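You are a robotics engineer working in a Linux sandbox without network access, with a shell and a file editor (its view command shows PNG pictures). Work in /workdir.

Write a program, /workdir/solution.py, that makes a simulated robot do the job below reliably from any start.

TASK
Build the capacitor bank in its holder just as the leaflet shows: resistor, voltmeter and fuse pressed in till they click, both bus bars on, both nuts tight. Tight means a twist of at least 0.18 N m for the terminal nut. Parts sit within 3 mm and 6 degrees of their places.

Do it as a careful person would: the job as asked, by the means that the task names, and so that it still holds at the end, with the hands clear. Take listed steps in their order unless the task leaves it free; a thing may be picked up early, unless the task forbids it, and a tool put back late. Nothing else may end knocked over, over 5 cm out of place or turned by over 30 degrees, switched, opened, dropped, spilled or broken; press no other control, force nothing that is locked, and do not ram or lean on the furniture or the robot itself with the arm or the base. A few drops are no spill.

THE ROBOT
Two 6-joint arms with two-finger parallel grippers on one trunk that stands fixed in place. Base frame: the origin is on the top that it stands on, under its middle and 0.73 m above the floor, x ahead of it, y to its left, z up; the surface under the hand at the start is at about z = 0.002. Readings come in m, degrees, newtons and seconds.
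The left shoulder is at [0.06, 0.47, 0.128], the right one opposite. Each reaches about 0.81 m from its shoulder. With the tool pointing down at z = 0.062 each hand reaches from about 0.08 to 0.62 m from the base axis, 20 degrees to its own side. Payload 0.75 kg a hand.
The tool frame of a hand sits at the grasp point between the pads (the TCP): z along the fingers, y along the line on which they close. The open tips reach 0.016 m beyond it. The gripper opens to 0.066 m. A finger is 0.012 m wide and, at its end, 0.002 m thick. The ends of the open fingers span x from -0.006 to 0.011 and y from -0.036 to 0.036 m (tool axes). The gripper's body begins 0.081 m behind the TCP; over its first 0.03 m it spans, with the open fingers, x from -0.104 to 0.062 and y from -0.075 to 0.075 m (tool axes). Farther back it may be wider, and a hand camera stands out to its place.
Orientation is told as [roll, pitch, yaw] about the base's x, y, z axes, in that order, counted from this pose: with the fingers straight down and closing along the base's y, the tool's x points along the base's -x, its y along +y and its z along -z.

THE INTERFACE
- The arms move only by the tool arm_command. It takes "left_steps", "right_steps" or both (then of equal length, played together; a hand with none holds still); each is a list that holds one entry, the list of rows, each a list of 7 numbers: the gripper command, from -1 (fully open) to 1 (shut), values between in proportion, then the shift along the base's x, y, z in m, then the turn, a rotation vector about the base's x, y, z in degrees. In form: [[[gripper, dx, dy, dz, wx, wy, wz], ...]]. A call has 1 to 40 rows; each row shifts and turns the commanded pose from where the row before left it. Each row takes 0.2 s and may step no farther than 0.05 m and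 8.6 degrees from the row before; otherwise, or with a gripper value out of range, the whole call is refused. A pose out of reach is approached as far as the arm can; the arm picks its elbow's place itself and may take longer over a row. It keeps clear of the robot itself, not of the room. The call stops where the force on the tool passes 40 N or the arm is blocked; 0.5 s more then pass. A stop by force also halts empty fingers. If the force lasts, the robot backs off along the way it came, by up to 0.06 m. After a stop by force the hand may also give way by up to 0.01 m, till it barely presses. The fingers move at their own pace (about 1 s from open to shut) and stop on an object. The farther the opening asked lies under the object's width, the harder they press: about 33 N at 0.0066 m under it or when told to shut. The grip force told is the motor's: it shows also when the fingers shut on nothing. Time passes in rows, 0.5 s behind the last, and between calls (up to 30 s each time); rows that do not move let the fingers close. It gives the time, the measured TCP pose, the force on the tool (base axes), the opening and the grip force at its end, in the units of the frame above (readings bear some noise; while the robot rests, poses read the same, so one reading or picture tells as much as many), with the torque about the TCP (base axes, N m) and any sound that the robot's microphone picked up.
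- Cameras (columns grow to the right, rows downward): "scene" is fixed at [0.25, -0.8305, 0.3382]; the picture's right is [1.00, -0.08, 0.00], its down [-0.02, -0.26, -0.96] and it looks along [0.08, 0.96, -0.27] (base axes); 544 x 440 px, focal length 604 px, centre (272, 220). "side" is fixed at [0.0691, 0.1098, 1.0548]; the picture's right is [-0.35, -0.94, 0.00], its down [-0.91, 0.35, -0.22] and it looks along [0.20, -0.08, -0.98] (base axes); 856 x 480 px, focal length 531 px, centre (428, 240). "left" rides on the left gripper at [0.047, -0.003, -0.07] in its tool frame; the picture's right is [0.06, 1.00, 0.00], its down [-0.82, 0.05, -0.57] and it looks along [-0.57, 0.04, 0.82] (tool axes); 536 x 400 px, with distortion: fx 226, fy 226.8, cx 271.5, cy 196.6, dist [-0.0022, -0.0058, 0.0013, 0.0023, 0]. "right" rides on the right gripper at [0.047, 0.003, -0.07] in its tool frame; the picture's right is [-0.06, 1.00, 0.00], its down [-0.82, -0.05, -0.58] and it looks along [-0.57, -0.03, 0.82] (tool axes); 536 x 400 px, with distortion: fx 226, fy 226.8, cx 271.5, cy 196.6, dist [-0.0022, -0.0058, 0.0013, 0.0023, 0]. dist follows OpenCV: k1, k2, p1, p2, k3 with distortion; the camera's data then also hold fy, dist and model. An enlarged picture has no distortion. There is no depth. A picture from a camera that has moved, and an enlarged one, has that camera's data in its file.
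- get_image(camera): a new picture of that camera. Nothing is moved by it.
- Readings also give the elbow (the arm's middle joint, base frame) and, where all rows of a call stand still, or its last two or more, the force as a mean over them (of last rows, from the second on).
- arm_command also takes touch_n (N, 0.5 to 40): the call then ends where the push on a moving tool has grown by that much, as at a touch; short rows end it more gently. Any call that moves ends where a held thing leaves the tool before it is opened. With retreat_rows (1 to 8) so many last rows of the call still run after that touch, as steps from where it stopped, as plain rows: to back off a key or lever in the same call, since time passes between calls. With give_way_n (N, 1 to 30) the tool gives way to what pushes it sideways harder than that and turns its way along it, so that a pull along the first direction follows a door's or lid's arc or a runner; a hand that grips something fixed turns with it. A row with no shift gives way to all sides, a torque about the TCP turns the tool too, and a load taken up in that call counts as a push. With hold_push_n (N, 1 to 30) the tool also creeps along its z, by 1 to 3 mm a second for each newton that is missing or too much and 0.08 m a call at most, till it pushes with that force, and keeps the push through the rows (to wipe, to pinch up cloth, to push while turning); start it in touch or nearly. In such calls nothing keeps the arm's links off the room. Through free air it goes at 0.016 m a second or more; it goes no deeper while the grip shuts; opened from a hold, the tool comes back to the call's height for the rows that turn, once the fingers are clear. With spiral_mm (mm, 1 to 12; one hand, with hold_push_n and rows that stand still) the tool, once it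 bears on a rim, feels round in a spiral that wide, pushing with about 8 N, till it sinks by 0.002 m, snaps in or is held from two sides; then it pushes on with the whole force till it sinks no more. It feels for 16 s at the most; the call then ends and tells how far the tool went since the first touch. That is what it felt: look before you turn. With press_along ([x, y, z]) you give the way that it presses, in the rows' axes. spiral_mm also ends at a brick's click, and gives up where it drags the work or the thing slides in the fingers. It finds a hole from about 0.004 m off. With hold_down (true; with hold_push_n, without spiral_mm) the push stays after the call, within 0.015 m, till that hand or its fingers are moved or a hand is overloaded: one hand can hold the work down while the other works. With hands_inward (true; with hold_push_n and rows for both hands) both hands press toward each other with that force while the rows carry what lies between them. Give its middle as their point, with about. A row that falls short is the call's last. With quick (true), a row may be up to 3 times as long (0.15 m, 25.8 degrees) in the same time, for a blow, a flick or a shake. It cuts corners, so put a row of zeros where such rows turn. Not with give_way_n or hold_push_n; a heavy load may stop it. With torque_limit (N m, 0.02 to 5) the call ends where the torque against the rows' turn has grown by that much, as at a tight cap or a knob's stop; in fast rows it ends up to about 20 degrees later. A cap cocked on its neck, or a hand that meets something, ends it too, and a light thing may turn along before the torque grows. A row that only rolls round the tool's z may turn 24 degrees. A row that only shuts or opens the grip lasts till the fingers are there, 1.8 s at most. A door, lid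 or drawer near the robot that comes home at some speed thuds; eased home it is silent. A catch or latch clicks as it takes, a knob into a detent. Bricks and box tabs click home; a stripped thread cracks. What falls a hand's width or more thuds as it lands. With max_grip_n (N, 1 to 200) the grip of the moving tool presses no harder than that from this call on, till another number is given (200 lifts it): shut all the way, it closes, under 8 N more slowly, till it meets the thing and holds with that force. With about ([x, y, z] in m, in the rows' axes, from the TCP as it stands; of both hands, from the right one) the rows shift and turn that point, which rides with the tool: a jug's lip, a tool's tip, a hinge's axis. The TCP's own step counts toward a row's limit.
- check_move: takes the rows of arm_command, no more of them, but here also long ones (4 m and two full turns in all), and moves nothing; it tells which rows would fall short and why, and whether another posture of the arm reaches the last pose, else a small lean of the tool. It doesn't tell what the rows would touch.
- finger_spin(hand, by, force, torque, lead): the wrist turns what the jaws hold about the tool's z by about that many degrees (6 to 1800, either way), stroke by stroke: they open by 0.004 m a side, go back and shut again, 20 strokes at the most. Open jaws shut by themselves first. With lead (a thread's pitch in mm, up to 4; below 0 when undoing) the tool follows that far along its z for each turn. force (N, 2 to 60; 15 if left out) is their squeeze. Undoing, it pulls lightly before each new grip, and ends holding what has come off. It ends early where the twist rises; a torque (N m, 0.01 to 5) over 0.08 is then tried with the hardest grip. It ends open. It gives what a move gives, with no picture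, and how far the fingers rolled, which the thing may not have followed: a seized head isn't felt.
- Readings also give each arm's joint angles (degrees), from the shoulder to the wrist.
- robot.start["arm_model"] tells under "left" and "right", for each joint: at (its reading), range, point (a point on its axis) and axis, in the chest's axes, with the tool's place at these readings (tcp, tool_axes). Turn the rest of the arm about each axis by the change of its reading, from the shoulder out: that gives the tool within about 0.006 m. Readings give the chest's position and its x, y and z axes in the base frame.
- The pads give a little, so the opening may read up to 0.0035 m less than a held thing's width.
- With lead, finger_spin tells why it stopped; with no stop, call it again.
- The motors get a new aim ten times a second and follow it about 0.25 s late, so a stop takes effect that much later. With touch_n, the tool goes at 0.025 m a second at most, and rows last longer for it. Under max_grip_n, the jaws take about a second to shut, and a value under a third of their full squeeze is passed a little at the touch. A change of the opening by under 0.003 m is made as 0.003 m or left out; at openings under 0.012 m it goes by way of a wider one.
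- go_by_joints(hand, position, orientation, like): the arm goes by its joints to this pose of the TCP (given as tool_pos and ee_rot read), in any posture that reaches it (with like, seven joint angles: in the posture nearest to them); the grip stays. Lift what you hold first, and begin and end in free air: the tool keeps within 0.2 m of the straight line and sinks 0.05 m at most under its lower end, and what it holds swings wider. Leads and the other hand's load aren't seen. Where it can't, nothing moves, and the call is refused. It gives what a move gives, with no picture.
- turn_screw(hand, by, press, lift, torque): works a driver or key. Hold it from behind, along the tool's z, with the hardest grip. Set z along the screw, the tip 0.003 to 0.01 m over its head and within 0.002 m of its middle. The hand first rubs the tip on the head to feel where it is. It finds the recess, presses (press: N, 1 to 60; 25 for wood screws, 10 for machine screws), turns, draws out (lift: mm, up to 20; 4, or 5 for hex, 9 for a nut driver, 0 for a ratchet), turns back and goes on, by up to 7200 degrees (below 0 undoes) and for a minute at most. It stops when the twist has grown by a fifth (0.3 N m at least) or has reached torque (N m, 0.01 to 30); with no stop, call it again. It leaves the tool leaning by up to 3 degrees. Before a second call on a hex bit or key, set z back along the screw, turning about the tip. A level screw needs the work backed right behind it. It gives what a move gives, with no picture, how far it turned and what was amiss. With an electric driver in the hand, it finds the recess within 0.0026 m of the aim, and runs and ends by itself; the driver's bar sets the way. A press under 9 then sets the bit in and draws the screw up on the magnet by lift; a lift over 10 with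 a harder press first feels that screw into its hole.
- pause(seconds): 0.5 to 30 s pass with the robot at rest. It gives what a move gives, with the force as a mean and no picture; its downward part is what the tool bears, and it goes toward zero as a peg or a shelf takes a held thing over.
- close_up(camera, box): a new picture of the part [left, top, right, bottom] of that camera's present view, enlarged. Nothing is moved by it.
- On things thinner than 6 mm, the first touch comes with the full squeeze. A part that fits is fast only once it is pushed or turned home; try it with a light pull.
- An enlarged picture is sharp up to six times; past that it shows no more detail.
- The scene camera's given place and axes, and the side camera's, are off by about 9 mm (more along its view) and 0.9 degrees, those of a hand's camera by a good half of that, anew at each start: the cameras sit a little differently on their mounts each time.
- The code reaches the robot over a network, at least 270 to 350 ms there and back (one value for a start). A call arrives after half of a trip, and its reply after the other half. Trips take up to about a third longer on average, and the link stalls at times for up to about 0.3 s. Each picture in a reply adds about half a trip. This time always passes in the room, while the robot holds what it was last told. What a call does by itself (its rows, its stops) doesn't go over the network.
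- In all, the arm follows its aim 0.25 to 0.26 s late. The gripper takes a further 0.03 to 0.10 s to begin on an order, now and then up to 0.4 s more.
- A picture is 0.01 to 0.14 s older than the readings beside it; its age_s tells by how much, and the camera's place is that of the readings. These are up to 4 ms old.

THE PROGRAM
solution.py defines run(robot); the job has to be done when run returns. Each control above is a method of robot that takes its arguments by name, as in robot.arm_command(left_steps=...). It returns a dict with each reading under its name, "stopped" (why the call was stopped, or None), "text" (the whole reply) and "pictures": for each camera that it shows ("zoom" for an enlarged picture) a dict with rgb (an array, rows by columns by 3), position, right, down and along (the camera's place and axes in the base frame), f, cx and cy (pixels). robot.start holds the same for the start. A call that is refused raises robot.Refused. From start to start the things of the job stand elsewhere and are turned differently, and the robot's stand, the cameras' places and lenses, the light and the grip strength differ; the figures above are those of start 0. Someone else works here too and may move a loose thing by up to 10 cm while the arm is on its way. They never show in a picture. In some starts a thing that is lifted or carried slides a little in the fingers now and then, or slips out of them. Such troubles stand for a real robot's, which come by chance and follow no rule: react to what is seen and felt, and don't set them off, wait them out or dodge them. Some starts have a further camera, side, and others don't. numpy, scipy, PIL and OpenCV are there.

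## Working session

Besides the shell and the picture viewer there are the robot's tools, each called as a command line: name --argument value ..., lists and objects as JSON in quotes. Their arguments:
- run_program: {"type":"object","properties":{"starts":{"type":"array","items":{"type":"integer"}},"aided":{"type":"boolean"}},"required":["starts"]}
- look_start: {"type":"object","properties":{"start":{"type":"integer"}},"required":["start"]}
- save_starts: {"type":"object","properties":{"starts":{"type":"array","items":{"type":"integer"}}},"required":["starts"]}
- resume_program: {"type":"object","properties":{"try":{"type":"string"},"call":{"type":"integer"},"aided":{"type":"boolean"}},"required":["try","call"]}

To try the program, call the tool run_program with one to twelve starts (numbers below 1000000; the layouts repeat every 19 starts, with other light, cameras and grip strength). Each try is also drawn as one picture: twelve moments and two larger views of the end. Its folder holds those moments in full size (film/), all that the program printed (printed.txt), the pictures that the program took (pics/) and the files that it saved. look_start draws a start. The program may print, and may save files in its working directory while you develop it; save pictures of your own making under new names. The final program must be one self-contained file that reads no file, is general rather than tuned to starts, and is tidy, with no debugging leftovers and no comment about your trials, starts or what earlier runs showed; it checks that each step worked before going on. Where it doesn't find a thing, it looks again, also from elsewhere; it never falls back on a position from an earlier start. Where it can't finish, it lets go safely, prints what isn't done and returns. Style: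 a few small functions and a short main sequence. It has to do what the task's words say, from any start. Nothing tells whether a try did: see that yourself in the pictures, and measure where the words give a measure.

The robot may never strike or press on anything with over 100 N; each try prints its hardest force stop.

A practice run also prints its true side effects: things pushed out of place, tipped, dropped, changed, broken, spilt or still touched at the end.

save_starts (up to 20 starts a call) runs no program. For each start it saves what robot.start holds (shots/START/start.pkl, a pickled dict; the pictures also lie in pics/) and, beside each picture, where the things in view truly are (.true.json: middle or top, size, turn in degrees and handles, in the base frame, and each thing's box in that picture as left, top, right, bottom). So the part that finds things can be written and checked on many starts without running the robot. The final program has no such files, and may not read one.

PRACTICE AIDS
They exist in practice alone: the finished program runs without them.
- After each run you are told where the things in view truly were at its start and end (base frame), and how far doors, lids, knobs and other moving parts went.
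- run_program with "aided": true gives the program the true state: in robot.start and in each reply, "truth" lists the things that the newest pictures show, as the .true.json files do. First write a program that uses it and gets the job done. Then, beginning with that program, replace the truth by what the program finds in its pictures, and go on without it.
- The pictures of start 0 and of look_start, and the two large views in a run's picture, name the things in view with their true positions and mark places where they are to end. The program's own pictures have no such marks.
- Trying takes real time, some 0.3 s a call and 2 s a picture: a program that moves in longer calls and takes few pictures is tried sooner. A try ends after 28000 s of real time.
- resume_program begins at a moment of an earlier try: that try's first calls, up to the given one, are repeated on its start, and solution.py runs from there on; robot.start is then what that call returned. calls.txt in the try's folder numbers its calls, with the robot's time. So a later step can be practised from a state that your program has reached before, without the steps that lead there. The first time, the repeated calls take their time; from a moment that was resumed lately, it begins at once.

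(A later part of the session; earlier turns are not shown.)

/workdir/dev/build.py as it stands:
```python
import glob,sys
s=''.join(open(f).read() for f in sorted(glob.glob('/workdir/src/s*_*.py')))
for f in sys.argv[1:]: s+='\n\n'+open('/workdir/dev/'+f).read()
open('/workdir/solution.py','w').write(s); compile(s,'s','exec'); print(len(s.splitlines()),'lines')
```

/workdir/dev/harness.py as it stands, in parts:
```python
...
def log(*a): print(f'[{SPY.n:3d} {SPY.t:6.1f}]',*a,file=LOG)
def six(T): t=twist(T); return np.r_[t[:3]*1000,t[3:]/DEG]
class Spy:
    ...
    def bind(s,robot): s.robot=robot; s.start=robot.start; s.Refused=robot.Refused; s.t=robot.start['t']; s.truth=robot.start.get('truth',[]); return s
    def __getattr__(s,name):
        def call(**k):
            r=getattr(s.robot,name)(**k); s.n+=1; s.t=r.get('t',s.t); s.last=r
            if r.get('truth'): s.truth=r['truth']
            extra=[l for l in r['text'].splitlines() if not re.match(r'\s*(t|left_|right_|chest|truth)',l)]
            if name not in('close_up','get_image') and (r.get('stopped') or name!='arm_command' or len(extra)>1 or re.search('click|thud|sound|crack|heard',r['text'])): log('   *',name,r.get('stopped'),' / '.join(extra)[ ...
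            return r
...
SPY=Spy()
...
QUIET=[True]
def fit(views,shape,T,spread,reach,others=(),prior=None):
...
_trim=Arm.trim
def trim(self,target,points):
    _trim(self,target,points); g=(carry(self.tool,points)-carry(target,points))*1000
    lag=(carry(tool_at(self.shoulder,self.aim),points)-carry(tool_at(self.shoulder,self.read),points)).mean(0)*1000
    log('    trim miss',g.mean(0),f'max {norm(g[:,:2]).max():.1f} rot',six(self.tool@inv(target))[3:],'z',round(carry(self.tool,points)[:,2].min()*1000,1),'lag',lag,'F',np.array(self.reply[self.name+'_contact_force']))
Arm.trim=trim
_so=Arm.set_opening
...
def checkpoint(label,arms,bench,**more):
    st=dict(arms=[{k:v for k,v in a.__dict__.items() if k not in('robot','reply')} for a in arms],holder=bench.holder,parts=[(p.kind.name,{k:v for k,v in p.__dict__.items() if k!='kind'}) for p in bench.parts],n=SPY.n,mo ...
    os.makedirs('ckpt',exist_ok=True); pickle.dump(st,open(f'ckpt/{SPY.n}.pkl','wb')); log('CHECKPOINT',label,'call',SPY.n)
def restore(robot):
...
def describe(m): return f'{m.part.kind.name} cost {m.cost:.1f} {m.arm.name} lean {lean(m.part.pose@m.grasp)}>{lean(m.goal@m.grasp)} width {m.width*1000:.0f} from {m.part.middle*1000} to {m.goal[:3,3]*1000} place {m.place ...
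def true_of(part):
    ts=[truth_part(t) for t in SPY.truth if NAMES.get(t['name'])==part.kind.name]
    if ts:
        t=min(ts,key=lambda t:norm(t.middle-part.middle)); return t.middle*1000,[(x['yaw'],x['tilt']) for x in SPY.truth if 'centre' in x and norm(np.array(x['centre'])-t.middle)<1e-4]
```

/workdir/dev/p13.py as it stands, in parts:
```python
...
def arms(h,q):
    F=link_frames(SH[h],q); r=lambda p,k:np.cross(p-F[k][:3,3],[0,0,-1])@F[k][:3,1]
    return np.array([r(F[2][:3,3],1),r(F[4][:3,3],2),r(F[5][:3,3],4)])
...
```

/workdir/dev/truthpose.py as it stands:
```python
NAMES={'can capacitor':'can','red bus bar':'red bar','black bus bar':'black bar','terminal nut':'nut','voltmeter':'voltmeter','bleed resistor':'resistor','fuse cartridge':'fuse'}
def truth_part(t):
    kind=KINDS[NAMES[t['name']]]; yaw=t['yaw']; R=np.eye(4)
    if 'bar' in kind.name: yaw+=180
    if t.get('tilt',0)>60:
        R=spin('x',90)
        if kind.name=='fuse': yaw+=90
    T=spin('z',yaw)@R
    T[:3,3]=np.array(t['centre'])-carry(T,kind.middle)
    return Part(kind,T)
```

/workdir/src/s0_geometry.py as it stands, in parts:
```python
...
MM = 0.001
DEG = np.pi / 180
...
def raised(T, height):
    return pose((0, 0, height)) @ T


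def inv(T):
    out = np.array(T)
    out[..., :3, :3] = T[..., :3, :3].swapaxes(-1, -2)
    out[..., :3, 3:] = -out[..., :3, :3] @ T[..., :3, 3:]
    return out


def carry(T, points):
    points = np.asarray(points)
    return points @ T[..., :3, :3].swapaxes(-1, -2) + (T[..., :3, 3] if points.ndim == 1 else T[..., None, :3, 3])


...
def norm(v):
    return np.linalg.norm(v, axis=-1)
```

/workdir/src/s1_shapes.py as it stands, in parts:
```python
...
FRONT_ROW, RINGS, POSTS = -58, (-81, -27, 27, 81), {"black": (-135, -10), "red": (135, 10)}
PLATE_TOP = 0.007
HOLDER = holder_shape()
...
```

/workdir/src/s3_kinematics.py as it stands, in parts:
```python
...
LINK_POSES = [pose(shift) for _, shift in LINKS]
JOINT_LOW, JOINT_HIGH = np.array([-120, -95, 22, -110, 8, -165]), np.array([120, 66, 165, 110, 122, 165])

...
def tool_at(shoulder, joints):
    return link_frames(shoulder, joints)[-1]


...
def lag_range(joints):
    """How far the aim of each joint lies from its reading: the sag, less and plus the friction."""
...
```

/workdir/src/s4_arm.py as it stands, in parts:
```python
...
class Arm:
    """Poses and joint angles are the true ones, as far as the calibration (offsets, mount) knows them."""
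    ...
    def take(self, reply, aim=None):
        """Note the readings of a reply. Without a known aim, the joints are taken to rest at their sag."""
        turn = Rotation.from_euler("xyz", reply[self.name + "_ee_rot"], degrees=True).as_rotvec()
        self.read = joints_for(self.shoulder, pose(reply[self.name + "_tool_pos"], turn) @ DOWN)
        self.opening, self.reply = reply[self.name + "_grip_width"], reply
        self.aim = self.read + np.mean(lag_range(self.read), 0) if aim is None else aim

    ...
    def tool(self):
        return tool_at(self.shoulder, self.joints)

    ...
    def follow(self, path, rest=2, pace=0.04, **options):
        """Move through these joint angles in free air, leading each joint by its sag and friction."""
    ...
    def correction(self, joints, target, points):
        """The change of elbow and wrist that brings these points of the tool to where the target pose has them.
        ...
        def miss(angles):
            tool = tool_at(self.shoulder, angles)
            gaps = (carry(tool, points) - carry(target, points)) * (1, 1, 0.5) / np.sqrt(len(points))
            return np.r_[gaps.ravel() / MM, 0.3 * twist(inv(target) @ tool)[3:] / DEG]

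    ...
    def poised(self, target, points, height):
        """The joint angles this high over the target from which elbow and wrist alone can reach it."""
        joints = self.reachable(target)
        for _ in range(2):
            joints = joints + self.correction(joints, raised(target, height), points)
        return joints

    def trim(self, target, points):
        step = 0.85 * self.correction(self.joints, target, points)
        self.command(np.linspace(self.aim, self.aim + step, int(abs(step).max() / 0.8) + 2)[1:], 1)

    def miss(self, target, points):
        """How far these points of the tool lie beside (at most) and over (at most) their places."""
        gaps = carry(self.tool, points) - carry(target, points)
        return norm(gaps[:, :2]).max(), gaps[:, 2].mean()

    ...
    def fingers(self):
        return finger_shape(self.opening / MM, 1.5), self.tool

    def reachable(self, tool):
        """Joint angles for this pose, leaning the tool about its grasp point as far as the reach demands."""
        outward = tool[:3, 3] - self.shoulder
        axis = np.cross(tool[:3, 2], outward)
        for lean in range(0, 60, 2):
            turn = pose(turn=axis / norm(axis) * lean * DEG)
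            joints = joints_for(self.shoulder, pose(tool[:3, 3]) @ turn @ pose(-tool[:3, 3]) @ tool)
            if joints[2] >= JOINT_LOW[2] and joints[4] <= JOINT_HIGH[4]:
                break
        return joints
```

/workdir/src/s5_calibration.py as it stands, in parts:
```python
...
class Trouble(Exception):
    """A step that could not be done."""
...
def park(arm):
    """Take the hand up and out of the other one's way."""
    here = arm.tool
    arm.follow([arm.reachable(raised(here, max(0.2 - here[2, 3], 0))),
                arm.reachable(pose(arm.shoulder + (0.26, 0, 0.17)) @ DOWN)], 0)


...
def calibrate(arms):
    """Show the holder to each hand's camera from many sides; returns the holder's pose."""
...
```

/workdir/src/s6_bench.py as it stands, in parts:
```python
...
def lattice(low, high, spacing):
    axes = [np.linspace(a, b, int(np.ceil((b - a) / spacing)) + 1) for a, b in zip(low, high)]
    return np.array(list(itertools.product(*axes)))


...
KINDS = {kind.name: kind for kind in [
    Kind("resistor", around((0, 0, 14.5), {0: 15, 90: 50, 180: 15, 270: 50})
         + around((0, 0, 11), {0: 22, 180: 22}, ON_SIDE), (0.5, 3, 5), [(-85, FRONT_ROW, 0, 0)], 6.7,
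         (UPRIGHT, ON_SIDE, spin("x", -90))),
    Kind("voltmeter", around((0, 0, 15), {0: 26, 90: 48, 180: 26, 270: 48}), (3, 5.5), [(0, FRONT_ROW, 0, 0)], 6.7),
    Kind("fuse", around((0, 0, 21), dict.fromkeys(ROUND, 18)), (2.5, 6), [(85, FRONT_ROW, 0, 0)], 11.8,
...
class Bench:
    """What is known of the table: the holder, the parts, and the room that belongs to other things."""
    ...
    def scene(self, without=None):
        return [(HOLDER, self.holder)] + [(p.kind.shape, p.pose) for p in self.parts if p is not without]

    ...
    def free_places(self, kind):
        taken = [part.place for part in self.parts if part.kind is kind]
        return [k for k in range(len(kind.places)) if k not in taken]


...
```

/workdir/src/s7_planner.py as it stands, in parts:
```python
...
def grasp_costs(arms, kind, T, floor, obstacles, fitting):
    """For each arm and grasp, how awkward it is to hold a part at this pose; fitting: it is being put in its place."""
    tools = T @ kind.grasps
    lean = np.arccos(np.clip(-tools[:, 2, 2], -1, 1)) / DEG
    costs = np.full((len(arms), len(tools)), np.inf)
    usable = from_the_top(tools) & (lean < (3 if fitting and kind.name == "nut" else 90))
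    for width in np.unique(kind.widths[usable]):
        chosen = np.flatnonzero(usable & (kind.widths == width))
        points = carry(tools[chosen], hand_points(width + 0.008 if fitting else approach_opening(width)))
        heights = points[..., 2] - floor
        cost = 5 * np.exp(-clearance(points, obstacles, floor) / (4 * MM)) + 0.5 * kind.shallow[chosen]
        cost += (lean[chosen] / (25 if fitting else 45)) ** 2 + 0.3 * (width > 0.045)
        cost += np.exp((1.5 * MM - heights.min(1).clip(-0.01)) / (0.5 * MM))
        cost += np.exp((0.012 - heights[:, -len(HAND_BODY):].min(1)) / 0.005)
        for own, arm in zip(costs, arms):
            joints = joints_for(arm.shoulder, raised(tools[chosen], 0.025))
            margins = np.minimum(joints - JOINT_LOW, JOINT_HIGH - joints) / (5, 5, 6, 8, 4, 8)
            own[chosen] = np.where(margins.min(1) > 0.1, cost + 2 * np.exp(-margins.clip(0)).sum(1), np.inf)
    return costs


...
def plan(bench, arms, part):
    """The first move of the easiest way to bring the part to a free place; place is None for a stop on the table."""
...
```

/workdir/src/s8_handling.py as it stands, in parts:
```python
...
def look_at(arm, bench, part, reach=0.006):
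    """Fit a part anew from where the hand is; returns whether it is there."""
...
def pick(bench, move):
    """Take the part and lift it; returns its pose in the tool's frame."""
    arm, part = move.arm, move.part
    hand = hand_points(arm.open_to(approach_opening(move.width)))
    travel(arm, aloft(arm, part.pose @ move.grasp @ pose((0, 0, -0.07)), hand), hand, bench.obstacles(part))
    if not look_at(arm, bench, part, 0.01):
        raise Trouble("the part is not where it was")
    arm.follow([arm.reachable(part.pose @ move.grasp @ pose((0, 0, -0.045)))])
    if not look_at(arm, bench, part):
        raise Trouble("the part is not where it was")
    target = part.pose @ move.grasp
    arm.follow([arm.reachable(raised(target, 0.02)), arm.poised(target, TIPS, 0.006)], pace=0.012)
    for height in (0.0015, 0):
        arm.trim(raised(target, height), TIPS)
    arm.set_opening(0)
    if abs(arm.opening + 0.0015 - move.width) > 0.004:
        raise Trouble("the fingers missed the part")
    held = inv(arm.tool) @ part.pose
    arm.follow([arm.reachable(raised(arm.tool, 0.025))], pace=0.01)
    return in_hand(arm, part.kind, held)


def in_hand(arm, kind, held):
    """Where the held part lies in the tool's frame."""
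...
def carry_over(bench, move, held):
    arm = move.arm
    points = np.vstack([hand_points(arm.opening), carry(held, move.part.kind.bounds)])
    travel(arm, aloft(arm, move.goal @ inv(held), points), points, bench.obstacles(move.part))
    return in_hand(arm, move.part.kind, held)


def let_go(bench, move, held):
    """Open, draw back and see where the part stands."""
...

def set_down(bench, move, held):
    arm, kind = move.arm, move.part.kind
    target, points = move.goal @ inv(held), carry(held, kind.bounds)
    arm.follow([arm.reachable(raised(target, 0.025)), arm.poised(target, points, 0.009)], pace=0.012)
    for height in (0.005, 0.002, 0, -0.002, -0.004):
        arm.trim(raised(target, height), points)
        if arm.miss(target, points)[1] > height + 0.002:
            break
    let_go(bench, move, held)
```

View /workdir/pics/a.png

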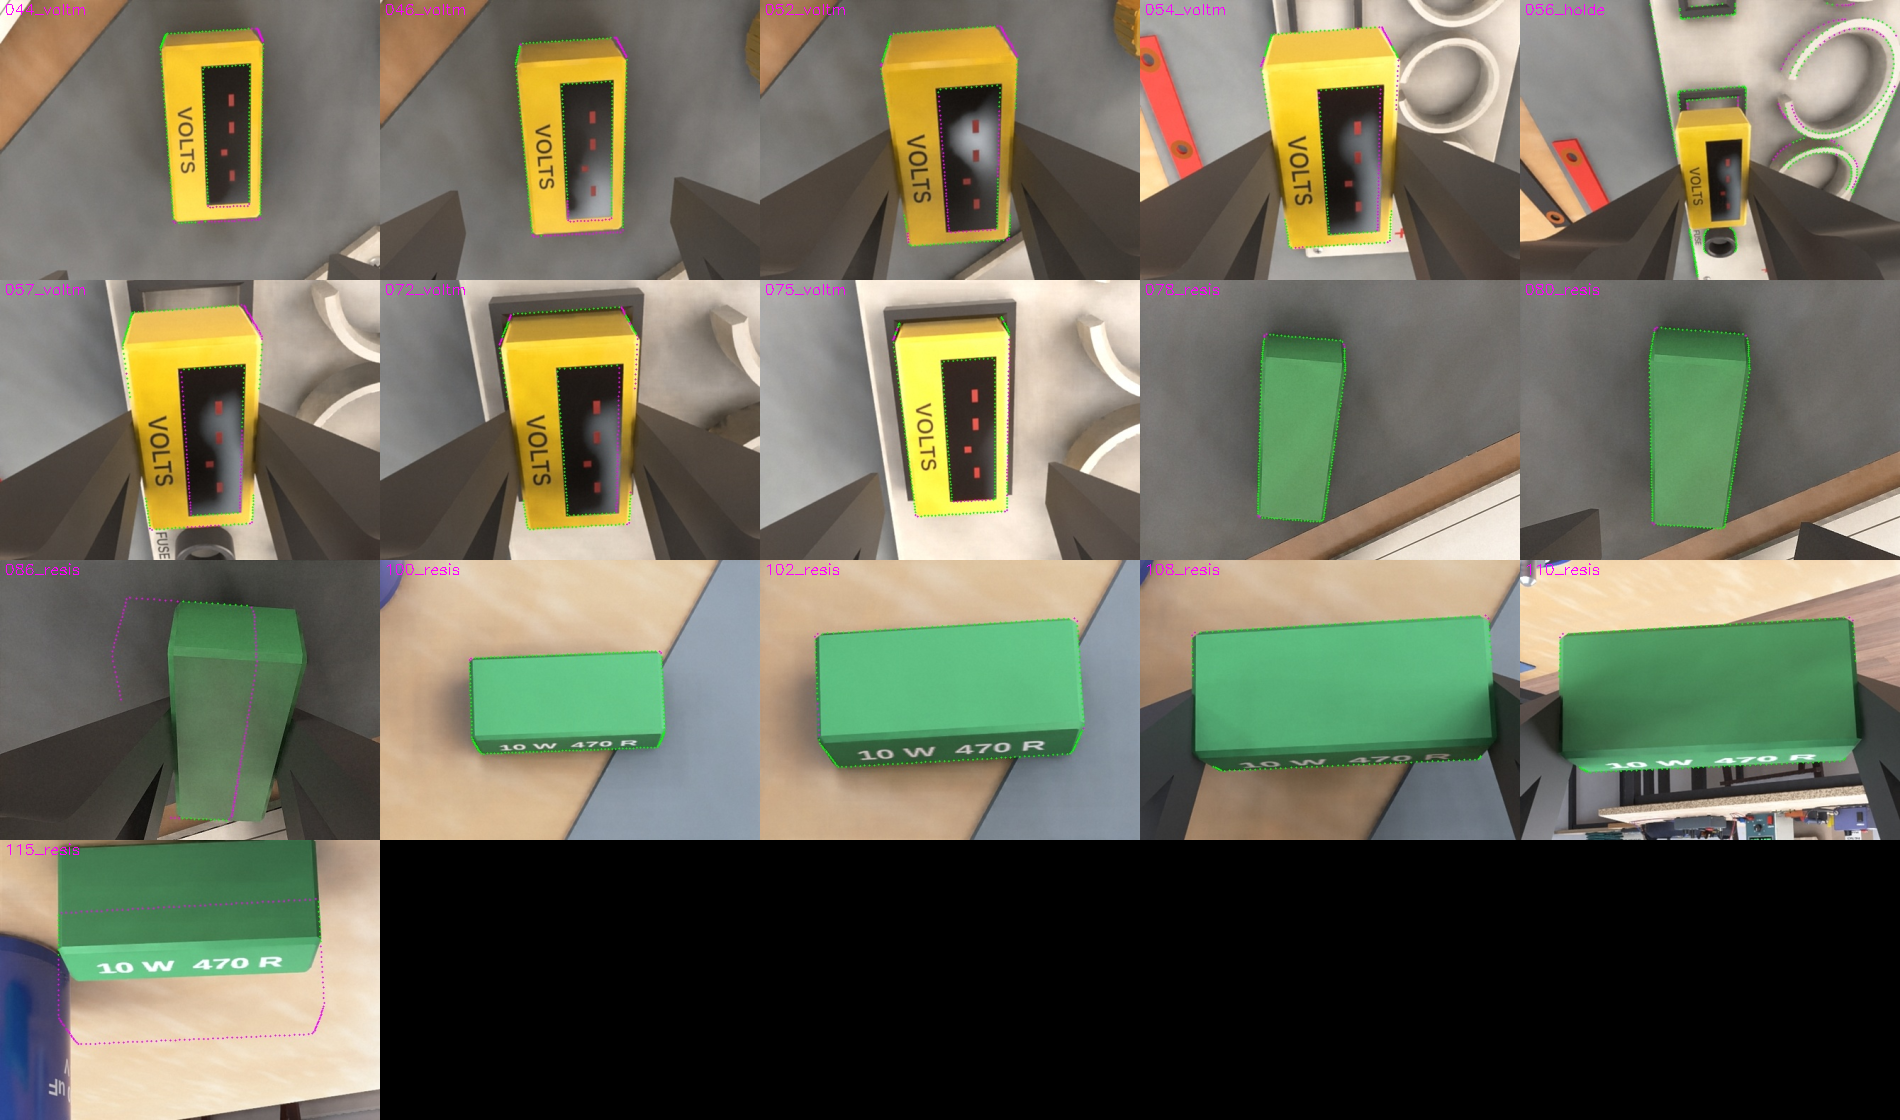

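```bash
cd /workdir && sed -n '76,88p' runs/015_start0/calls.txt | cut -c1-260; cat > dev/t_b.py <<'EOF'
def run(robot):
    robot=SPY.bind(robot); arms,bench,more=restore(robot); QUIET[0]=False
    _c=Arm.command
    def command(self,aims,rest,**o):
        _c(self,aims,rest,**o); log('aim',self.aim,'read',self.read,'off',self.offsets); log(self.reply['text'][:300].replace('\n',' | '))
    Arm.command=command
    kind=KINDS['resistor']
    m=min((plan(bench,arms,p) for p in bench.parts if p.kind is kind and p.place is None),key=lambda m:m.cost); log('MOVE',describe(m))
    park(arms[1])
    try: held=pick(bench,m)
    except Trouble: pass
    print(SPY.last['text'][:1500]); print(arms[0].reply['text'])
EOF
echo /workdir/runs/015_start0/ckpt/75.pkl > dev/resume.txt; python3 dev/build.py truthpose.py harness.py t_b.py
```

```text
76 161.7 s arm_command
77 168.4 s arm_command
78 168.8 s close_up
79 170.7 s arm_command
80 171.1 s close_up
81 173.7 s arm_command
82 175.4 s arm_command
83 176.7 s arm_command
84 178.4 s arm_command
85 180.3 s arm_command
86 180.7 s close_up
1032 lines
```

resume_program --try "015_start0" --call 75 --aided true

```text
start 0: the program ran to its end; ended at 181 s after 11 calls; force stops 0; side effects: cb bleed is still touched; picture: runs/016_start0/film.png
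truly, at the start (base frame, m): can capacitor middle [0.422, 0.191, 0.037], turned -121.0 degrees; can capacitor middle [0.342, 0.359, 0.037], turned 107.0 degrees; can capacitor middle [0.256, 0.254, 0.037], turned 20.0 degrees; can capacitor middle [0.335, 0.184, 0.037], turned -83.0 degrees; red bus bar middle [0.227, -0.156, 0.016], turned -87.0 degrees; black bus bar middle [0.168, 0.006, 0.014], turned -82.0 degrees; terminal nut middle [0.452, -0.238, 0.011], turned 72.0 degrees; terminal nut middle [0.31, -0.291, 0.011], turned 160.0 degrees; voltmeter middle [0.475, -0.177, 0.014], turned 139.0 degrees; bleed resistor middle [0.477, -0.033, 0.01], turned 145.0 degrees; fuse cartridge middle [0.453, -0.293, 0.011], turned -143.0 degrees; leaflet middle [0.624, -0.011, 0.133], turned -88.0 degrees; brass spacer middle [0.265, -0.42, 0.015], turned -90.0 degrees; thrust collar middle [0.335, -0.42, 0.007], turned -90.0 degrees; thumb nut middle [0.405, -0.42, 0.011], turned -90.0 degrees; green stator coil middle [0.265, -0.485, 0.013], turned 110.0 degrees
truly, at the end (base frame, m): can capacitor middle [0.422, 0.191, 0.037], turned -121.0 degrees; can capacitor middle [0.342, 0.359, 0.037], turned 107.0 degrees; can capacitor middle [0.256, 0.254, 0.037], turned 20.0 degrees; can capacitor middle [0.335, 0.184, 0.037], turned -83.0 degrees; red bus bar middle [0.227, -0.156, 0.016], turned -87.0 degrees; black bus bar middle [0.168, 0.006, 0.014], turned -82.0 degrees; terminal nut middle [0.452, -0.238, 0.011], turned 72.0 degrees; terminal nut middle [0.31, -0.291, 0.011], turned 160.0 degrees; voltmeter middle [0.314, -0.04, 0.022], turned -90.0 degrees; bleed resistor middle [0.48, -0.03, 0.02], turned 145.0 degrees; fuse cartridge middle [0.453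, -0.293, 0.011], turned -143.0 degrees; leaflet middle [0.624, -0.011, 0.133], turned -88.0 degrees; green stator coil middle [0.335, -0.485, 0.013], turned -40.0 degrees; green stator coil middle [0.265, -0.485, 0.013], turned 110.0 degrees; brass spacer middle [0.265, -0.42, 0.015], turned -90.0 degrees; thrust collar middle [0.335, -0.42, 0.007], turned -90.0 degrees
2.56 times; it has an f, cx and cy of its own
t: 180.3
left_tool_pos: [0.4826, -0.0252, 0.0292]
left_ee_rot: [0.7, -17.6, -34.5]
left_contact_force: [7.6, -9.9, -4.7]
left_mean force: [11.01, -14.35, -2.96]
left_moment: [-0.05, 0.0, -0.01]
left_grip_width: 0.0208
left_finger_force: 33.0
left_joint angles: [51.3, 62.7, 0.0, 26.0, -5.9, 74.8, 17.6]
left_elbow: [0.244, 0.241, 0.2131]
right_tool_pos: [0.3241, -0.4665, 0.3013]
right_ee_rot: [-0.3, -1.1, 2.8]
right_contact_force: [2.3, 0.4, 1.3]
right_mean force: [3.46, 0.14, 1.21]
right_moment: [0.0, -0.1, 0.02]
right_grip_width: 0.0359
right_finger_force: 0.0
right_joint angles: [1.0, -17.2, 0.0, 93.9, -0.3, 102.2, -1.9]
right_elbow: [0.0281, -0.471, 0.4322]
left joints allow a turn about the tool's z of: [190.0, -150.0]
chest position: [-0.0001, 0.0001, 0.1279]
chest axes: [[1.0, 0.0, 0.0], [0.0, 1.0, 0.0], [0.0, 0.0, 1.0]]
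```

```bash
cd /workdir && cut -c1-330 runs/016*/log.txt
```

```text
[ 75  154.9] MOVE resistor cost 10.6 left lean 20>20 width 22 from [477. -33.  10.] to [230.   87.    7.5] place None
[ 76  161.7] aim [  0.9 -18.4  94.2  -0.3 101.7  -2.2] read [  1.  -17.   93.6  -0.3 101.9  -1.9] off [-1.   0.   0.5  0.4  1.1  2.1]
[ 76  161.7] t: 161.7 | left_tool_pos: [0.3089, 0.4775, 0.3013] | left_ee_rot: [0.8, 1.0, 0.6] | left_contact_force: [-0.3, -0.4, 0.5] | left_moment: [-0.02, 0.02, 0.03] | left_grip_width: 0.066 | left_finger_force: 0.0 | left_joint angles: [-1.1, -18.6, 0.0, 95.2, -0.8, 104.5, -0.8] | left_elbow: [0.021, 0.4691, 0.4309] | right
[ 77  168.4] aim [-52.4  47.6  34.8   6.9  78.5 -18.8] read [-52.8  48.7  34.5   6.8  79.5 -19. ] off [-0.6  0.5 -0.3 -0.6 -1.7  0.4]
[ 77  168.4] t: 168.4 | left_tool_pos: [0.4543, -0.0115, 0.1277] | left_ee_rot: [0.9, -18.6, -34.2] | left_contact_force: [-12.4, 17.0, -3.7] | left_mean force: [-11.66, 14.91, -3.68] | left_moment: [-0.04, 0.05, -0.04] | left_grip_width: 0.038 | left_finger_force: 0.0 | left_joint angles: [52.8, 48.7, 0.0, 34.4, -6.8, 79.6, 18
[ 78  168.4]   fit look_at resistor share 0.97 moved [-4.5 -3.1 -4.7 -0.2 -0.4  3.8] at [471.7 -48.4   6.9]
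[ 79  170.9] aim [-51.8  57.4  27.    5.5  78.1 -17.7] read [-51.6  58.3  26.6   5.6  79.  -18. ] off [-0.6  0.5 -0.3 -0.6 -1.7  0.4]
[ 79  170.9] t: 170.9 | left_tool_pos: [0.4731, -0.0202, 0.0696] | left_ee_rot: [0.4, -17.0, -33.9] | left_contact_force: [-12.1, 13.9, -1.0] | left_mean force: [-12.26, 14.33, -1.33] | left_moment: [0.24, 0.07, 0.05] | left_grip_width: 0.038 | left_finger_force: 0.1 | left_joint angles: [51.6, 58.4, 0.0, 26.7, -5.5, 78.9, 18.0
[ 80  170.9]   fit look_at resistor share 0.96 moved [-0.4 -0.9  0.  -0.3 -0.1 -1.1] at [472.  -48.6   6. ]
[ 81  173.8] aim [-51.8  62.3  24.7   6.2  74.9 -17.7] read [-51.6  64.3  23.9   6.   74.6 -17.1] off [-0.6  0.5 -0.3 -0.6 -1.7  0.4]
[ 81  173.8] t: 173.8 | left_tool_pos: [0.4831, -0.0306, 0.0237] | left_ee_rot: [0.8, -18.2, -35.3] | left_contact_force: [-12.4, 15.2, -1.6] | left_mean force: [-12.14, 14.93, 0.02] | left_moment: [-0.12, -0.22, -0.01] | left_grip_width: 0.038 | left_finger_force: 0.1 | left_joint angles: [51.6, 64.4, 0.0, 23.7, -6.0, 74.7, 17
[ 82  175.4] aim [-51.7  62.3  23.6   5.9  75.7 -17.6] read [-51.6  66.3  19.4   5.7  77.9 -17.2] off [-0.6  0.5 -0.3 -0.6 -1.7  0.4]
[ 82  175.4] t: 175.4 | left_tool_pos: [0.4818, -0.0303, 0.0248] | left_ee_rot: [0.7, -17.3, -34.9] | left_contact_force: [1.9, -2.7, 1.3] | left_moment: [0.23, 0.05, 0.07] | left_grip_width: 0.038 | left_finger_force: 0.0 | left_joint angles: [51.6, 66.4, 0.0, 19.5, -5.7, 77.8, 17.2] | left_elbow: [0.2461, 0.236, 0.194] | right
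[ 82  175.4]     trim miss [ 1.3 -1.8  1.6] max 2.3 rot [-1.3 -0.7 -0.3] z 5.0 lag [ 1.  -2.1 22.5] F [ 1.9 -2.7  1.3]
[ 83  176.7] aim [-51.7  62.3  23.9   5.9  75.9 -17.7] read [-51.5  65.8  21.2   5.7  77.2 -17.6] off [-0.6  0.5 -0.3 -0.6 -1.7  0.4]
[ 83  176.7] t: 176.7 | left_tool_pos: [0.4808, -0.0285, 0.0208] | left_ee_rot: [0.8, -16.8, -34.6] | left_contact_force: [-1.2, 2.4, 3.2] | left_moment: [-0.1, 0.05, -0.08] | left_grip_width: 0.038 | left_finger_force: 0.0 | left_joint angles: [51.6, 66.2, 0.0, 20.5, -5.7, 77.6, 17.5] | left_elbow: [0.246, 0.236, 0.1949] | righ
[ 83  176.7]     trim miss [ 0.2  0.1 -1. ] max 0.3 rot [-1.  -0.3 -0. ] z 1.0 lag [ 1.  -2.5 23.9] F [-1.2  2.4  3.2]
[ 84  178.4] aim [-51.7  62.3  23.9   5.9  75.9 -17.7] read [-51.3  65.5  22.1   5.9  76.6 -17.5] off [-0.6  0.5 -0.3 -0.6 -1.7  0.4]
[ 84  178.4] t: 178.4 | left_tool_pos: [0.4832, -0.026, 0.0192] | left_ee_rot: [1.0, -16.8, -34.5] | left_contact_force: [7.1, -7.3, 3.9] | left_mean force: [4.94, -5.82, 3.94] | left_moment: [0.28, 0.14, 0.03] | left_grip_width: 0.0208 | left_finger_force: 32.8 | left_joint angles: [51.3, 65.4, 0.0, 22.4, -5.9, 76.4, 17.5] | le
[ 84  178.4]     opening 0 -> 20.8 force 32.8 tool moved [-0.   3.4  1.7 -0.2 -0.  -0.1]
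[ 85  180.3] aim [-51.4  58.4  27.    6.   74.1 -17.6] read [-51.3  62.5  26.3   5.9  74.6 -17.6] off [-0.6  0.5 -0.3 -0.6 -1.7  0.4]
[ 85  180.3] t: 180.3 | left_tool_pos: [0.4826, -0.0252, 0.0292] | left_ee_rot: [0.7, -17.6, -34.5] | left_contact_force: [7.6, -9.9, -4.7] | left_mean force: [11.01, -14.35, -2.96] | left_moment: [-0.05, 0.0, -0.01] | left_grip_width: 0.0208 | left_finger_force: 33.0 | left_joint angles: [51.3, 62.7, 0.0, 26.0, -5.9, 74.8, 17.
[ 86  180.3]   fit in_hand resistor share 0.87 moved [-0.8  0.2  3.8  0.6  0.1 -0.9] at [474.4 -45.4  16.4]
```

```bash
cd /workdir && python3 - <<'EOF'
def sub(p,a,b,n=1):
    s=open(p).read(); assert a in s,(p,a); open(p,'w').write(s.replace(a,b))
sub('src/s1_shapes.py','PLATE_TOP = 0.007','PLATE_TOP = 0.01')
sub('src/s3_kinematics.py','[-120, -95, 22,','[-120, -95, 31,')
sub('src/s4_arm.py','for lean in range(0, 60, 2):','for lean in np.arange(0, 60, 0.5):')
sub('src/s7_planner.py','(5, 5, 6, 8, 4, 8)','(5, 5, 7, 8, 4, 8)')
sub('src/s7_planner.py','margins.min(1) > 0.1','margins.min(1) > 0.4')
sub('src/s4_arm.py','''    def trim(self, target, points):
        step = 0.85 * self.correction(self.joints, target, points)
        self.command(np.linspace(self.aim, self.aim + step, int(abs(step).max() / 0.8) + 2)[1:], 1)
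''','''    def relax(self, joints=slice(None)):
        """Take the load off these joints, so that they rest in the middle of their friction."""
        aim = self.aim.copy()
        aim[joints] = (self.read + np.mean(lag_range(self.read), 0))[joints]
        self.command([aim], 0)

    def trim(self, target, points):
        """A short step toward the target; returns by how much the points stayed higher than meant."""
        step = 0.85 * self.correction(self.joints, target, points)
        meant = carry(tool_at(self.shoulder, self.joints + step), points)[:, 2].mean()
        self.command(np.linspace(self.aim, self.aim + step, int(abs(step).max() / 0.8) + 2)[1:], 1)
        return carry(self.tool, points)[:, 2].mean() - meant
''')
sub('dev/harness.py','_trim(self,target,points); g=','r=_trim(self,target,points); g=')
sub('dev/harness.py',"""np.array(self.reply[self.name+'_contact_force']))
""","""np.array(self.reply[self.name+'_contact_force']),f'short {r*1000:.1f}'); return r
""")
sub('dev/harness.py',"(t|left_|right_|chest|truth)","(t:|left|right|chest|truth)")
sub('dev/harness.py',"len(extra)>1 or","len(extra)>0 or")
s=open('src/s8_handling.py').read()
a=s.index('def set_down')
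s=s[:a]+'''def lower(arm, target, points, heights):
    """Step down through these heights over the target till something bears the part."""
    held_up = 0
    for height in heights:
        held_up = max(held_up + arm.trim(raised(target, height), points), 0)
        if held_up > 0.006:
            break


def set_down(bench, move, held):
    arm = move.arm
    target, points = move.goal @ inv(held), carry(held, move.part.kind.bounds)
    arm.follow([arm.reachable(raised(target, 0.025)), arm.poised(target, points, 0.009)], pace=0.012)
    arm.relax(slice(2))
    lower(arm, target, points, np.arange(0.005, -0.013, -0.0025))
    arm.relax()
    let_go(bench, move, held)
'''
s=s.replace('''    if not look_at(arm, bench, part, 0.01):
        raise Trouble("the part is not where it was")
''','''    expected = part.middle
    if not look_at(arm, bench, part, 0.012) or norm(part.middle - expected) > 0.008:
        raise Trouble("the part is not where it was")
''')
s=s.replace('''    for height in (0.0015, 0):''','''    arm.relax(slice(2))
    for height in (0.0015, 0):''')
open('src/s8_handling.py','w').write(s)
EOF
cat > dev/t_a.py <<'EOF'
def survey_truth(arms,bench):
    seen={}
    for t in SPY.start['truth']:
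        if t['name'] in NAMES: seen[tuple(t['centre'])]=t
    bench.parts=[truth_part(t) for t in seen.values()]
def insert(bench,move,held):
    arm,kind=move.arm,move.part.kind
    foot=kind.bounds[kind.bounds[:,2]<1e-4]; entry={'nut':.0087,'black bar':.0117,'red bar':.0117}.get(kind.name,kind.entry)
    target=move.goal@inv(held); points=carry(held,foot)
    arm.follow([arm.reachable(raised(target,entry+.03)),arm.poised(target,points,entry+0.012)],pace=0.015)
    arm.relax(slice(2))
    held=in_hand(arm,kind,held); log('held',six(inv(move.grasp@held)))
    view=arm.view(carry(move.goal,lattice((-.07,-.07,0),(.07,.07,0),.2)))
    others=bench.scene(move.part)[1:]+[arm.fingers()]
    H,share,_=fit([view],HOLDER,bench.holder,[2*MM]*3+[.5*DEG]*3,0.003,others+[(kind.shape,arm.tool@held)])
    goal=H@inv(bench.holder)@move.goal
    target=goal@inv(held); points=carry(held,foot)
    for h in (8,5.5,3.5,2,0.5,-1.5,-4):
        arm.trim(raised(target,entry+h*MM),points)
    if kind.name=='nut':
        lower(arm,target,points,[entry-.004]*4)
        checkpoint('nut on',ARMS,bench,arm=arm.name,held=held,goal=goal)
        for k in range(4):
            r=arm.robot.finger_spin(hand=arm.name,by=720,force=15,torque=.22,lead=1); arm.take(r)
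            log('spin',arm.miss(target,points),arm.joints)
    else:
        up=0
        for k in range(12):
            up=max(up+arm.trim(raised(target,max(-4*MM,arm.miss(target,points)[1]-.005)),points),0)
            if 'snap' in arm.reply['text'] or arm.reply['stopped'] or up>(.03 if kind.name in('resistor','voltmeter','fuse') else .01): break
        log('over goal',np.array(arm.miss(target,points))*1000)
        arm.relax()
    let_go(bench,move,held)
    log('RESULT',six(inv(goal)@move.part.pose),true_of(move.part),'goal',carry(goal,kind.middle)*1000)
def run(robot):
    global ARMS
    robot=SPY.bind(robot); st=restore(robot)
    if st: arms,bench,more=st
    else:
        arms=[Arm(robot,n) for n in('left','right')]
        for a in arms: park(a)
        bench=Bench(calibrate(arms)); survey_truth(arms,bench)
    QUIET[0]=False; ARMS=arms; fails=0
    for name,kind in KINDS.items():
        while bench.free_places(kind):
            checkpoint(name,arms,bench)
            m=min((plan(bench,arms,p) for p in bench.parts if p.kind is kind and p.place is None),key=lambda m:m.cost); log('MOVE',describe(m))
            for a in arms:
                if a is not m.arm and abs(a.tool[1,3])<.44: park(a)
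            try: held=pick(bench,m)
            except Trouble as e:
                log('TROUBLE',e); fails+=1
                if fails>14 or 'not where' not in str(e): raise
                continue
            log('held',six(inv(m.grasp@held)))
            held=carry_over(bench,m,held)
            if m.place is None: set_down(bench,m,held); log('RESULT',six(inv(m.goal)@m.part.pose),true_of(m.part))
            else: insert(bench,m,held); m.part.place=m.place
    checkpoint('end',arms,bench)
    for a in arms: park(a)
EOF
python3 dev/build.py truthpose.py harness.py t_a.py
```

```text
1099 lines
```

run_program --starts '[0,2,7]' --aided true

```text
start 0: the program crashed; ended at 195 s after 86 calls; force stops 0; side effects: none; picture: runs/017_start0/film.png
truly, at the start (base frame, m): can capacitor middle [0.422, 0.191, 0.037], turned -121.0 degrees; can capacitor middle [0.342, 0.359, 0.037], turned 107.0 degrees; can capacitor middle [0.256, 0.254, 0.037], turned 20.0 degrees; can capacitor middle [0.335, 0.184, 0.037], turned -83.0 degrees; red bus bar middle [0.227, -0.156, 0.016], turned -87.0 degrees; black bus bar middle [0.168, 0.006, 0.014], turned -82.0 degrees; terminal nut middle [0.452, -0.238, 0.011], turned 72.0 degrees; terminal nut middle [0.31, -0.291, 0.011], turned 160.0 degrees; voltmeter middle [0.475, -0.177, 0.014], turned 139.0 degrees; bleed resistor middle [0.477, -0.033, 0.01], turned 145.0 degrees; fuse cartridge middle [0.453, -0.293, 0.011], turned -143.0 degrees; leaflet middle [0.624, -0.011, 0.133], turned -88.0 degrees; brass spacer middle [0.265, -0.42, 0.015], turned -90.0 degrees; thrust collar middle [0.335, -0.42, 0.007], turned -90.0 degrees; thumb nut middle [0.405, -0.42, 0.011], turned -90.0 degrees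; green stator coil middle [0.265, -0.485, 0.013], turned 110.0 degrees
truly, at the end (base frame, m): can capacitor middle [0.422, 0.191, 0.037], turned -121.0 degrees; can capacitor middle [0.342, 0.359, 0.037], turned 107.0 degrees; can capacitor middle [0.256, 0.254, 0.037], turned 20.0 degrees; can capacitor middle [0.335, 0.184, 0.037], turned -83.0 degrees; red bus bar middle [0.227, -0.156, 0.016], turned -87.0 degrees; black bus bar middle [0.168, 0.006, 0.014], turned -82.0 degrees; terminal nut middle [0.452, -0.238, 0.011], turned 72.0 degrees; terminal nut middle [0.31, -0.291, 0.011], turned 160.0 degrees; voltmeter middle [0.475, -0.177, 0.014], turned 139.0 degrees; bleed resistor middle [0.22, 0.163, 0.01], turned -146.0 degrees; fuse cartridge middle [0.453, -0.293, 0.011], turned -143.0 degrees; clamp nut middle [0.306, 0.58, 0.074], turned -90.0 degrees; clamp bridge middle [0.26, 0.58, 0.072], turned -90.0 degrees; clamp nut middle [0.214, 0.58, 0.074], turned -90.0 degrees; burnt coil middle [0.26, 0.58, 0.035], turned -90.0 degrees; leaflet middle [0.493, 0.6, 0.133], turned -90.0 degrees
Traceback (most recent call last):
  File "solution.py", line 1096, in run
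    if m.place is None: set_down(bench,m,held); log('RESULT',six(inv(m.goal)@m.part.pose),true_of(m.part))
                        ~~~~~~~~^^^^^^^^^^^^^^
  File "solution.py", line 961, in set_down
    let_go(bench, move, held)
    ~~~~~~^^^^^^^^^^^^^^^^^^^
  File "solution.py", line 942, in let_go
    raise Trouble("the part did not stay where it was put")
<run_path>.Trouble: the part did not stay where it was put

start 2: the program crashed; ended at 282 s after 124 calls; force stops 0; side effects: none; picture: runs/017_start2/film.png
truly, at the start (base frame, m): can capacitor middle [0.113, 0.009, 0.035], turned 173.0 degrees; can capacitor middle [0.157, 0.135, 0.035], turned -119.0 degrees; can capacitor middle [0.559, 0.282, 0.035], turned 47.0 degrees; can capacitor middle [0.355, 0.266, 0.037], turned -54.0 degrees; red bus bar middle [0.174, -0.162, 0.015], turned 107.0 degrees; black bus bar middle [0.231, 0.166, 0.016], turned 98.0 degrees; terminal nut middle [0.317, -0.163, 0.011], turned -119.0 degrees; terminal nut middle [0.428, -0.141, 0.011], turned 155.0 degrees; voltmeter middle [0.353, -0.259, 0.014], turned 171.0 degrees; bleed resistor middle [0.472, 0.084, 0.01], turned 120.0 degrees; fuse cartridge middle [0.402, -0.194, 0.011], turned 176.0 degrees; leaflet middle [0.625, 0.009, 0.133], turned -91.0 degrees; brass spacer middle [0.265, -0.37, 0.015], turned -90.0 degrees; thrust collar middle [0.335, -0.37, 0.007], turned -90.0 degrees; thumb nut middle [0.405, -0.37, 0.011], turned -90.0 degrees; green stator coil middle [0.265, -0.435, 0.013], turned 110.0 degrees
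truly, at the end (base frame, m): can capacitor middle [0.113, 0.009, 0.035], turned 173.0 degrees; can capacitor middle [0.157, 0.135, 0.035], turned -119.0 degrees; can capacitor middle [0.559, 0.282, 0.035], turned 47.0 degrees; can capacitor middle [0.355, 0.266, 0.037], turned -54.0 degrees; red bus bar middle [0.174, -0.162, 0.015], turned 107.0 degrees; black bus bar middle [0.231, 0.166, 0.016], turned 98.0 degrees; terminal nut middle [0.317, -0.163, 0.011], turned -119.0 degrees; terminal nut middle [0.428, -0.141, 0.011], turned 155.0 degrees; voltmeter middle [0.353, -0.259, 0.014], turned 171.0 degrees; bleed resistor middle [0.105, 0.081, 0.011], turned -123.0 degrees; fuse cartridge middle [0.402, -0.194, 0.011], turned 176.0 degrees; green stator coil middle [0.335, -0.435, 0.013], turned -40.0 degrees; white stator coil middle [0.335, -0.505, 0.013], turned 160.0 degrees; green stator coil middle [0.265, -0.435, 0.013], turned 110.0 degrees; yellow stator coil middle [0.265, -0.505, 0.013], turned -90.0 degrees; yellow stator coil middle [0.405, -0.435, 0.013], turned 60.0 degrees
Traceback (most recent call last):
  File "solution.py", line 1089, in run
    try: held=pick(bench,m)
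              ~~~~^^^^^^^^^
  File "solution.py", line 902, in pick
    raise Trouble("the part is not where it was")
<run_path>.Trouble: the part is not where it was

start 7: the program crashed; ended at 310 s after 153 calls; force stops 0; side effects: none; picture: runs/017_start7/film.png
truly, at the start (base frame, m): can capacitor middle [0.432, 0.32, 0.037], turned 116.0 degrees; can capacitor middle [0.407, 0.419, 0.035], turned 160.0 degrees; can capacitor middle [0.199, 0.176, 0.037], turned 108.0 degrees; can capacitor middle [0.467, 0.208, 0.037], turned 101.0 degrees; red bus bar middle [0.176, -0.095, 0.015], turned 167.0 degrees; black bus bar middle [0.237, 0.334, 0.016], turned 131.0 degrees; terminal nut middle [0.462, 0.041, 0.011], turned 9.0 degrees; terminal nut middle [0.371, -0.145, 0.011], turned -17.0 degrees; voltmeter middle [0.323, -0.229, 0.014], turned -73.0 degrees; bleed resistor middle [0.42, -0.174, 0.01], turned -88.0 degrees; fuse cartridge middle [0.116, 0.095, 0.009], turned -137.0 degrees; thrust collar middle [0.335, -0.32, 0.007], turned -90.0 degrees; thumb nut middle [0.405, -0.32, 0.011], turned -90.0 degrees; brass spacer middle [0.265, -0.32, 0.015], turned -90.0 degrees; green stator coil middle [0.335, -0.385, 0.013], turned -40.0 degrees; leaflet middle [0.619, 0.06, 0.133], turned -90.0 degrees
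truly, at the end (base frame, m): can capacitor middle [0.432, 0.32, 0.037], turned 116.0 degrees; can capacitor middle [0.407, 0.419, 0.035], turned 160.0 degrees; can capacitor middle [0.199, 0.176, 0.037], turned 108.0 degrees; can capacitor middle [0.467, 0.208, 0.037], turned 101.0 degrees; red bus bar middle [0.176, -0.095, 0.015], turned 167.0 degrees; black bus bar middle [0.237, 0.334, 0.016], turned 131.0 degrees; terminal nut middle [0.462, 0.041, 0.011], turned 9.0 degrees; terminal nut middle [0.371, -0.145, 0.011], turned -17.0 degrees; voltmeter middle [0.323, -0.229, 0.014], turned -73.0 degrees; bleed resistor middle [0.314, 0.145, 0.021], turned -90.0 degrees; fuse cartridge middle [0.11, 0.167, 0.009], turned -93.0 degrees; thrust collar middle [0.335, -0.32, 0.007], turned -90.0 degrees; brass spacer middle [0.265, -0.32, 0.015], turned -90.0 degrees; green stator coil middle [0.335, -0.385, 0.013], turned -40.0 degrees; green stator coil middle [0.265, -0.385, 0.013], turned 110.0 degrees; yellow stator coil middle [0.265, -0.455, 0.013], turned -90.0 degrees
Traceback (most recent call last):
  File "solution.py", line 1089, in run
    try: held=pick(bench,m)
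              ~~~~^^^^^^^^^
  File "solution.py", line 902, in pick
    raise Trouble("the part is not where it was")
<run_path>.Trouble: the part is not where it was
```

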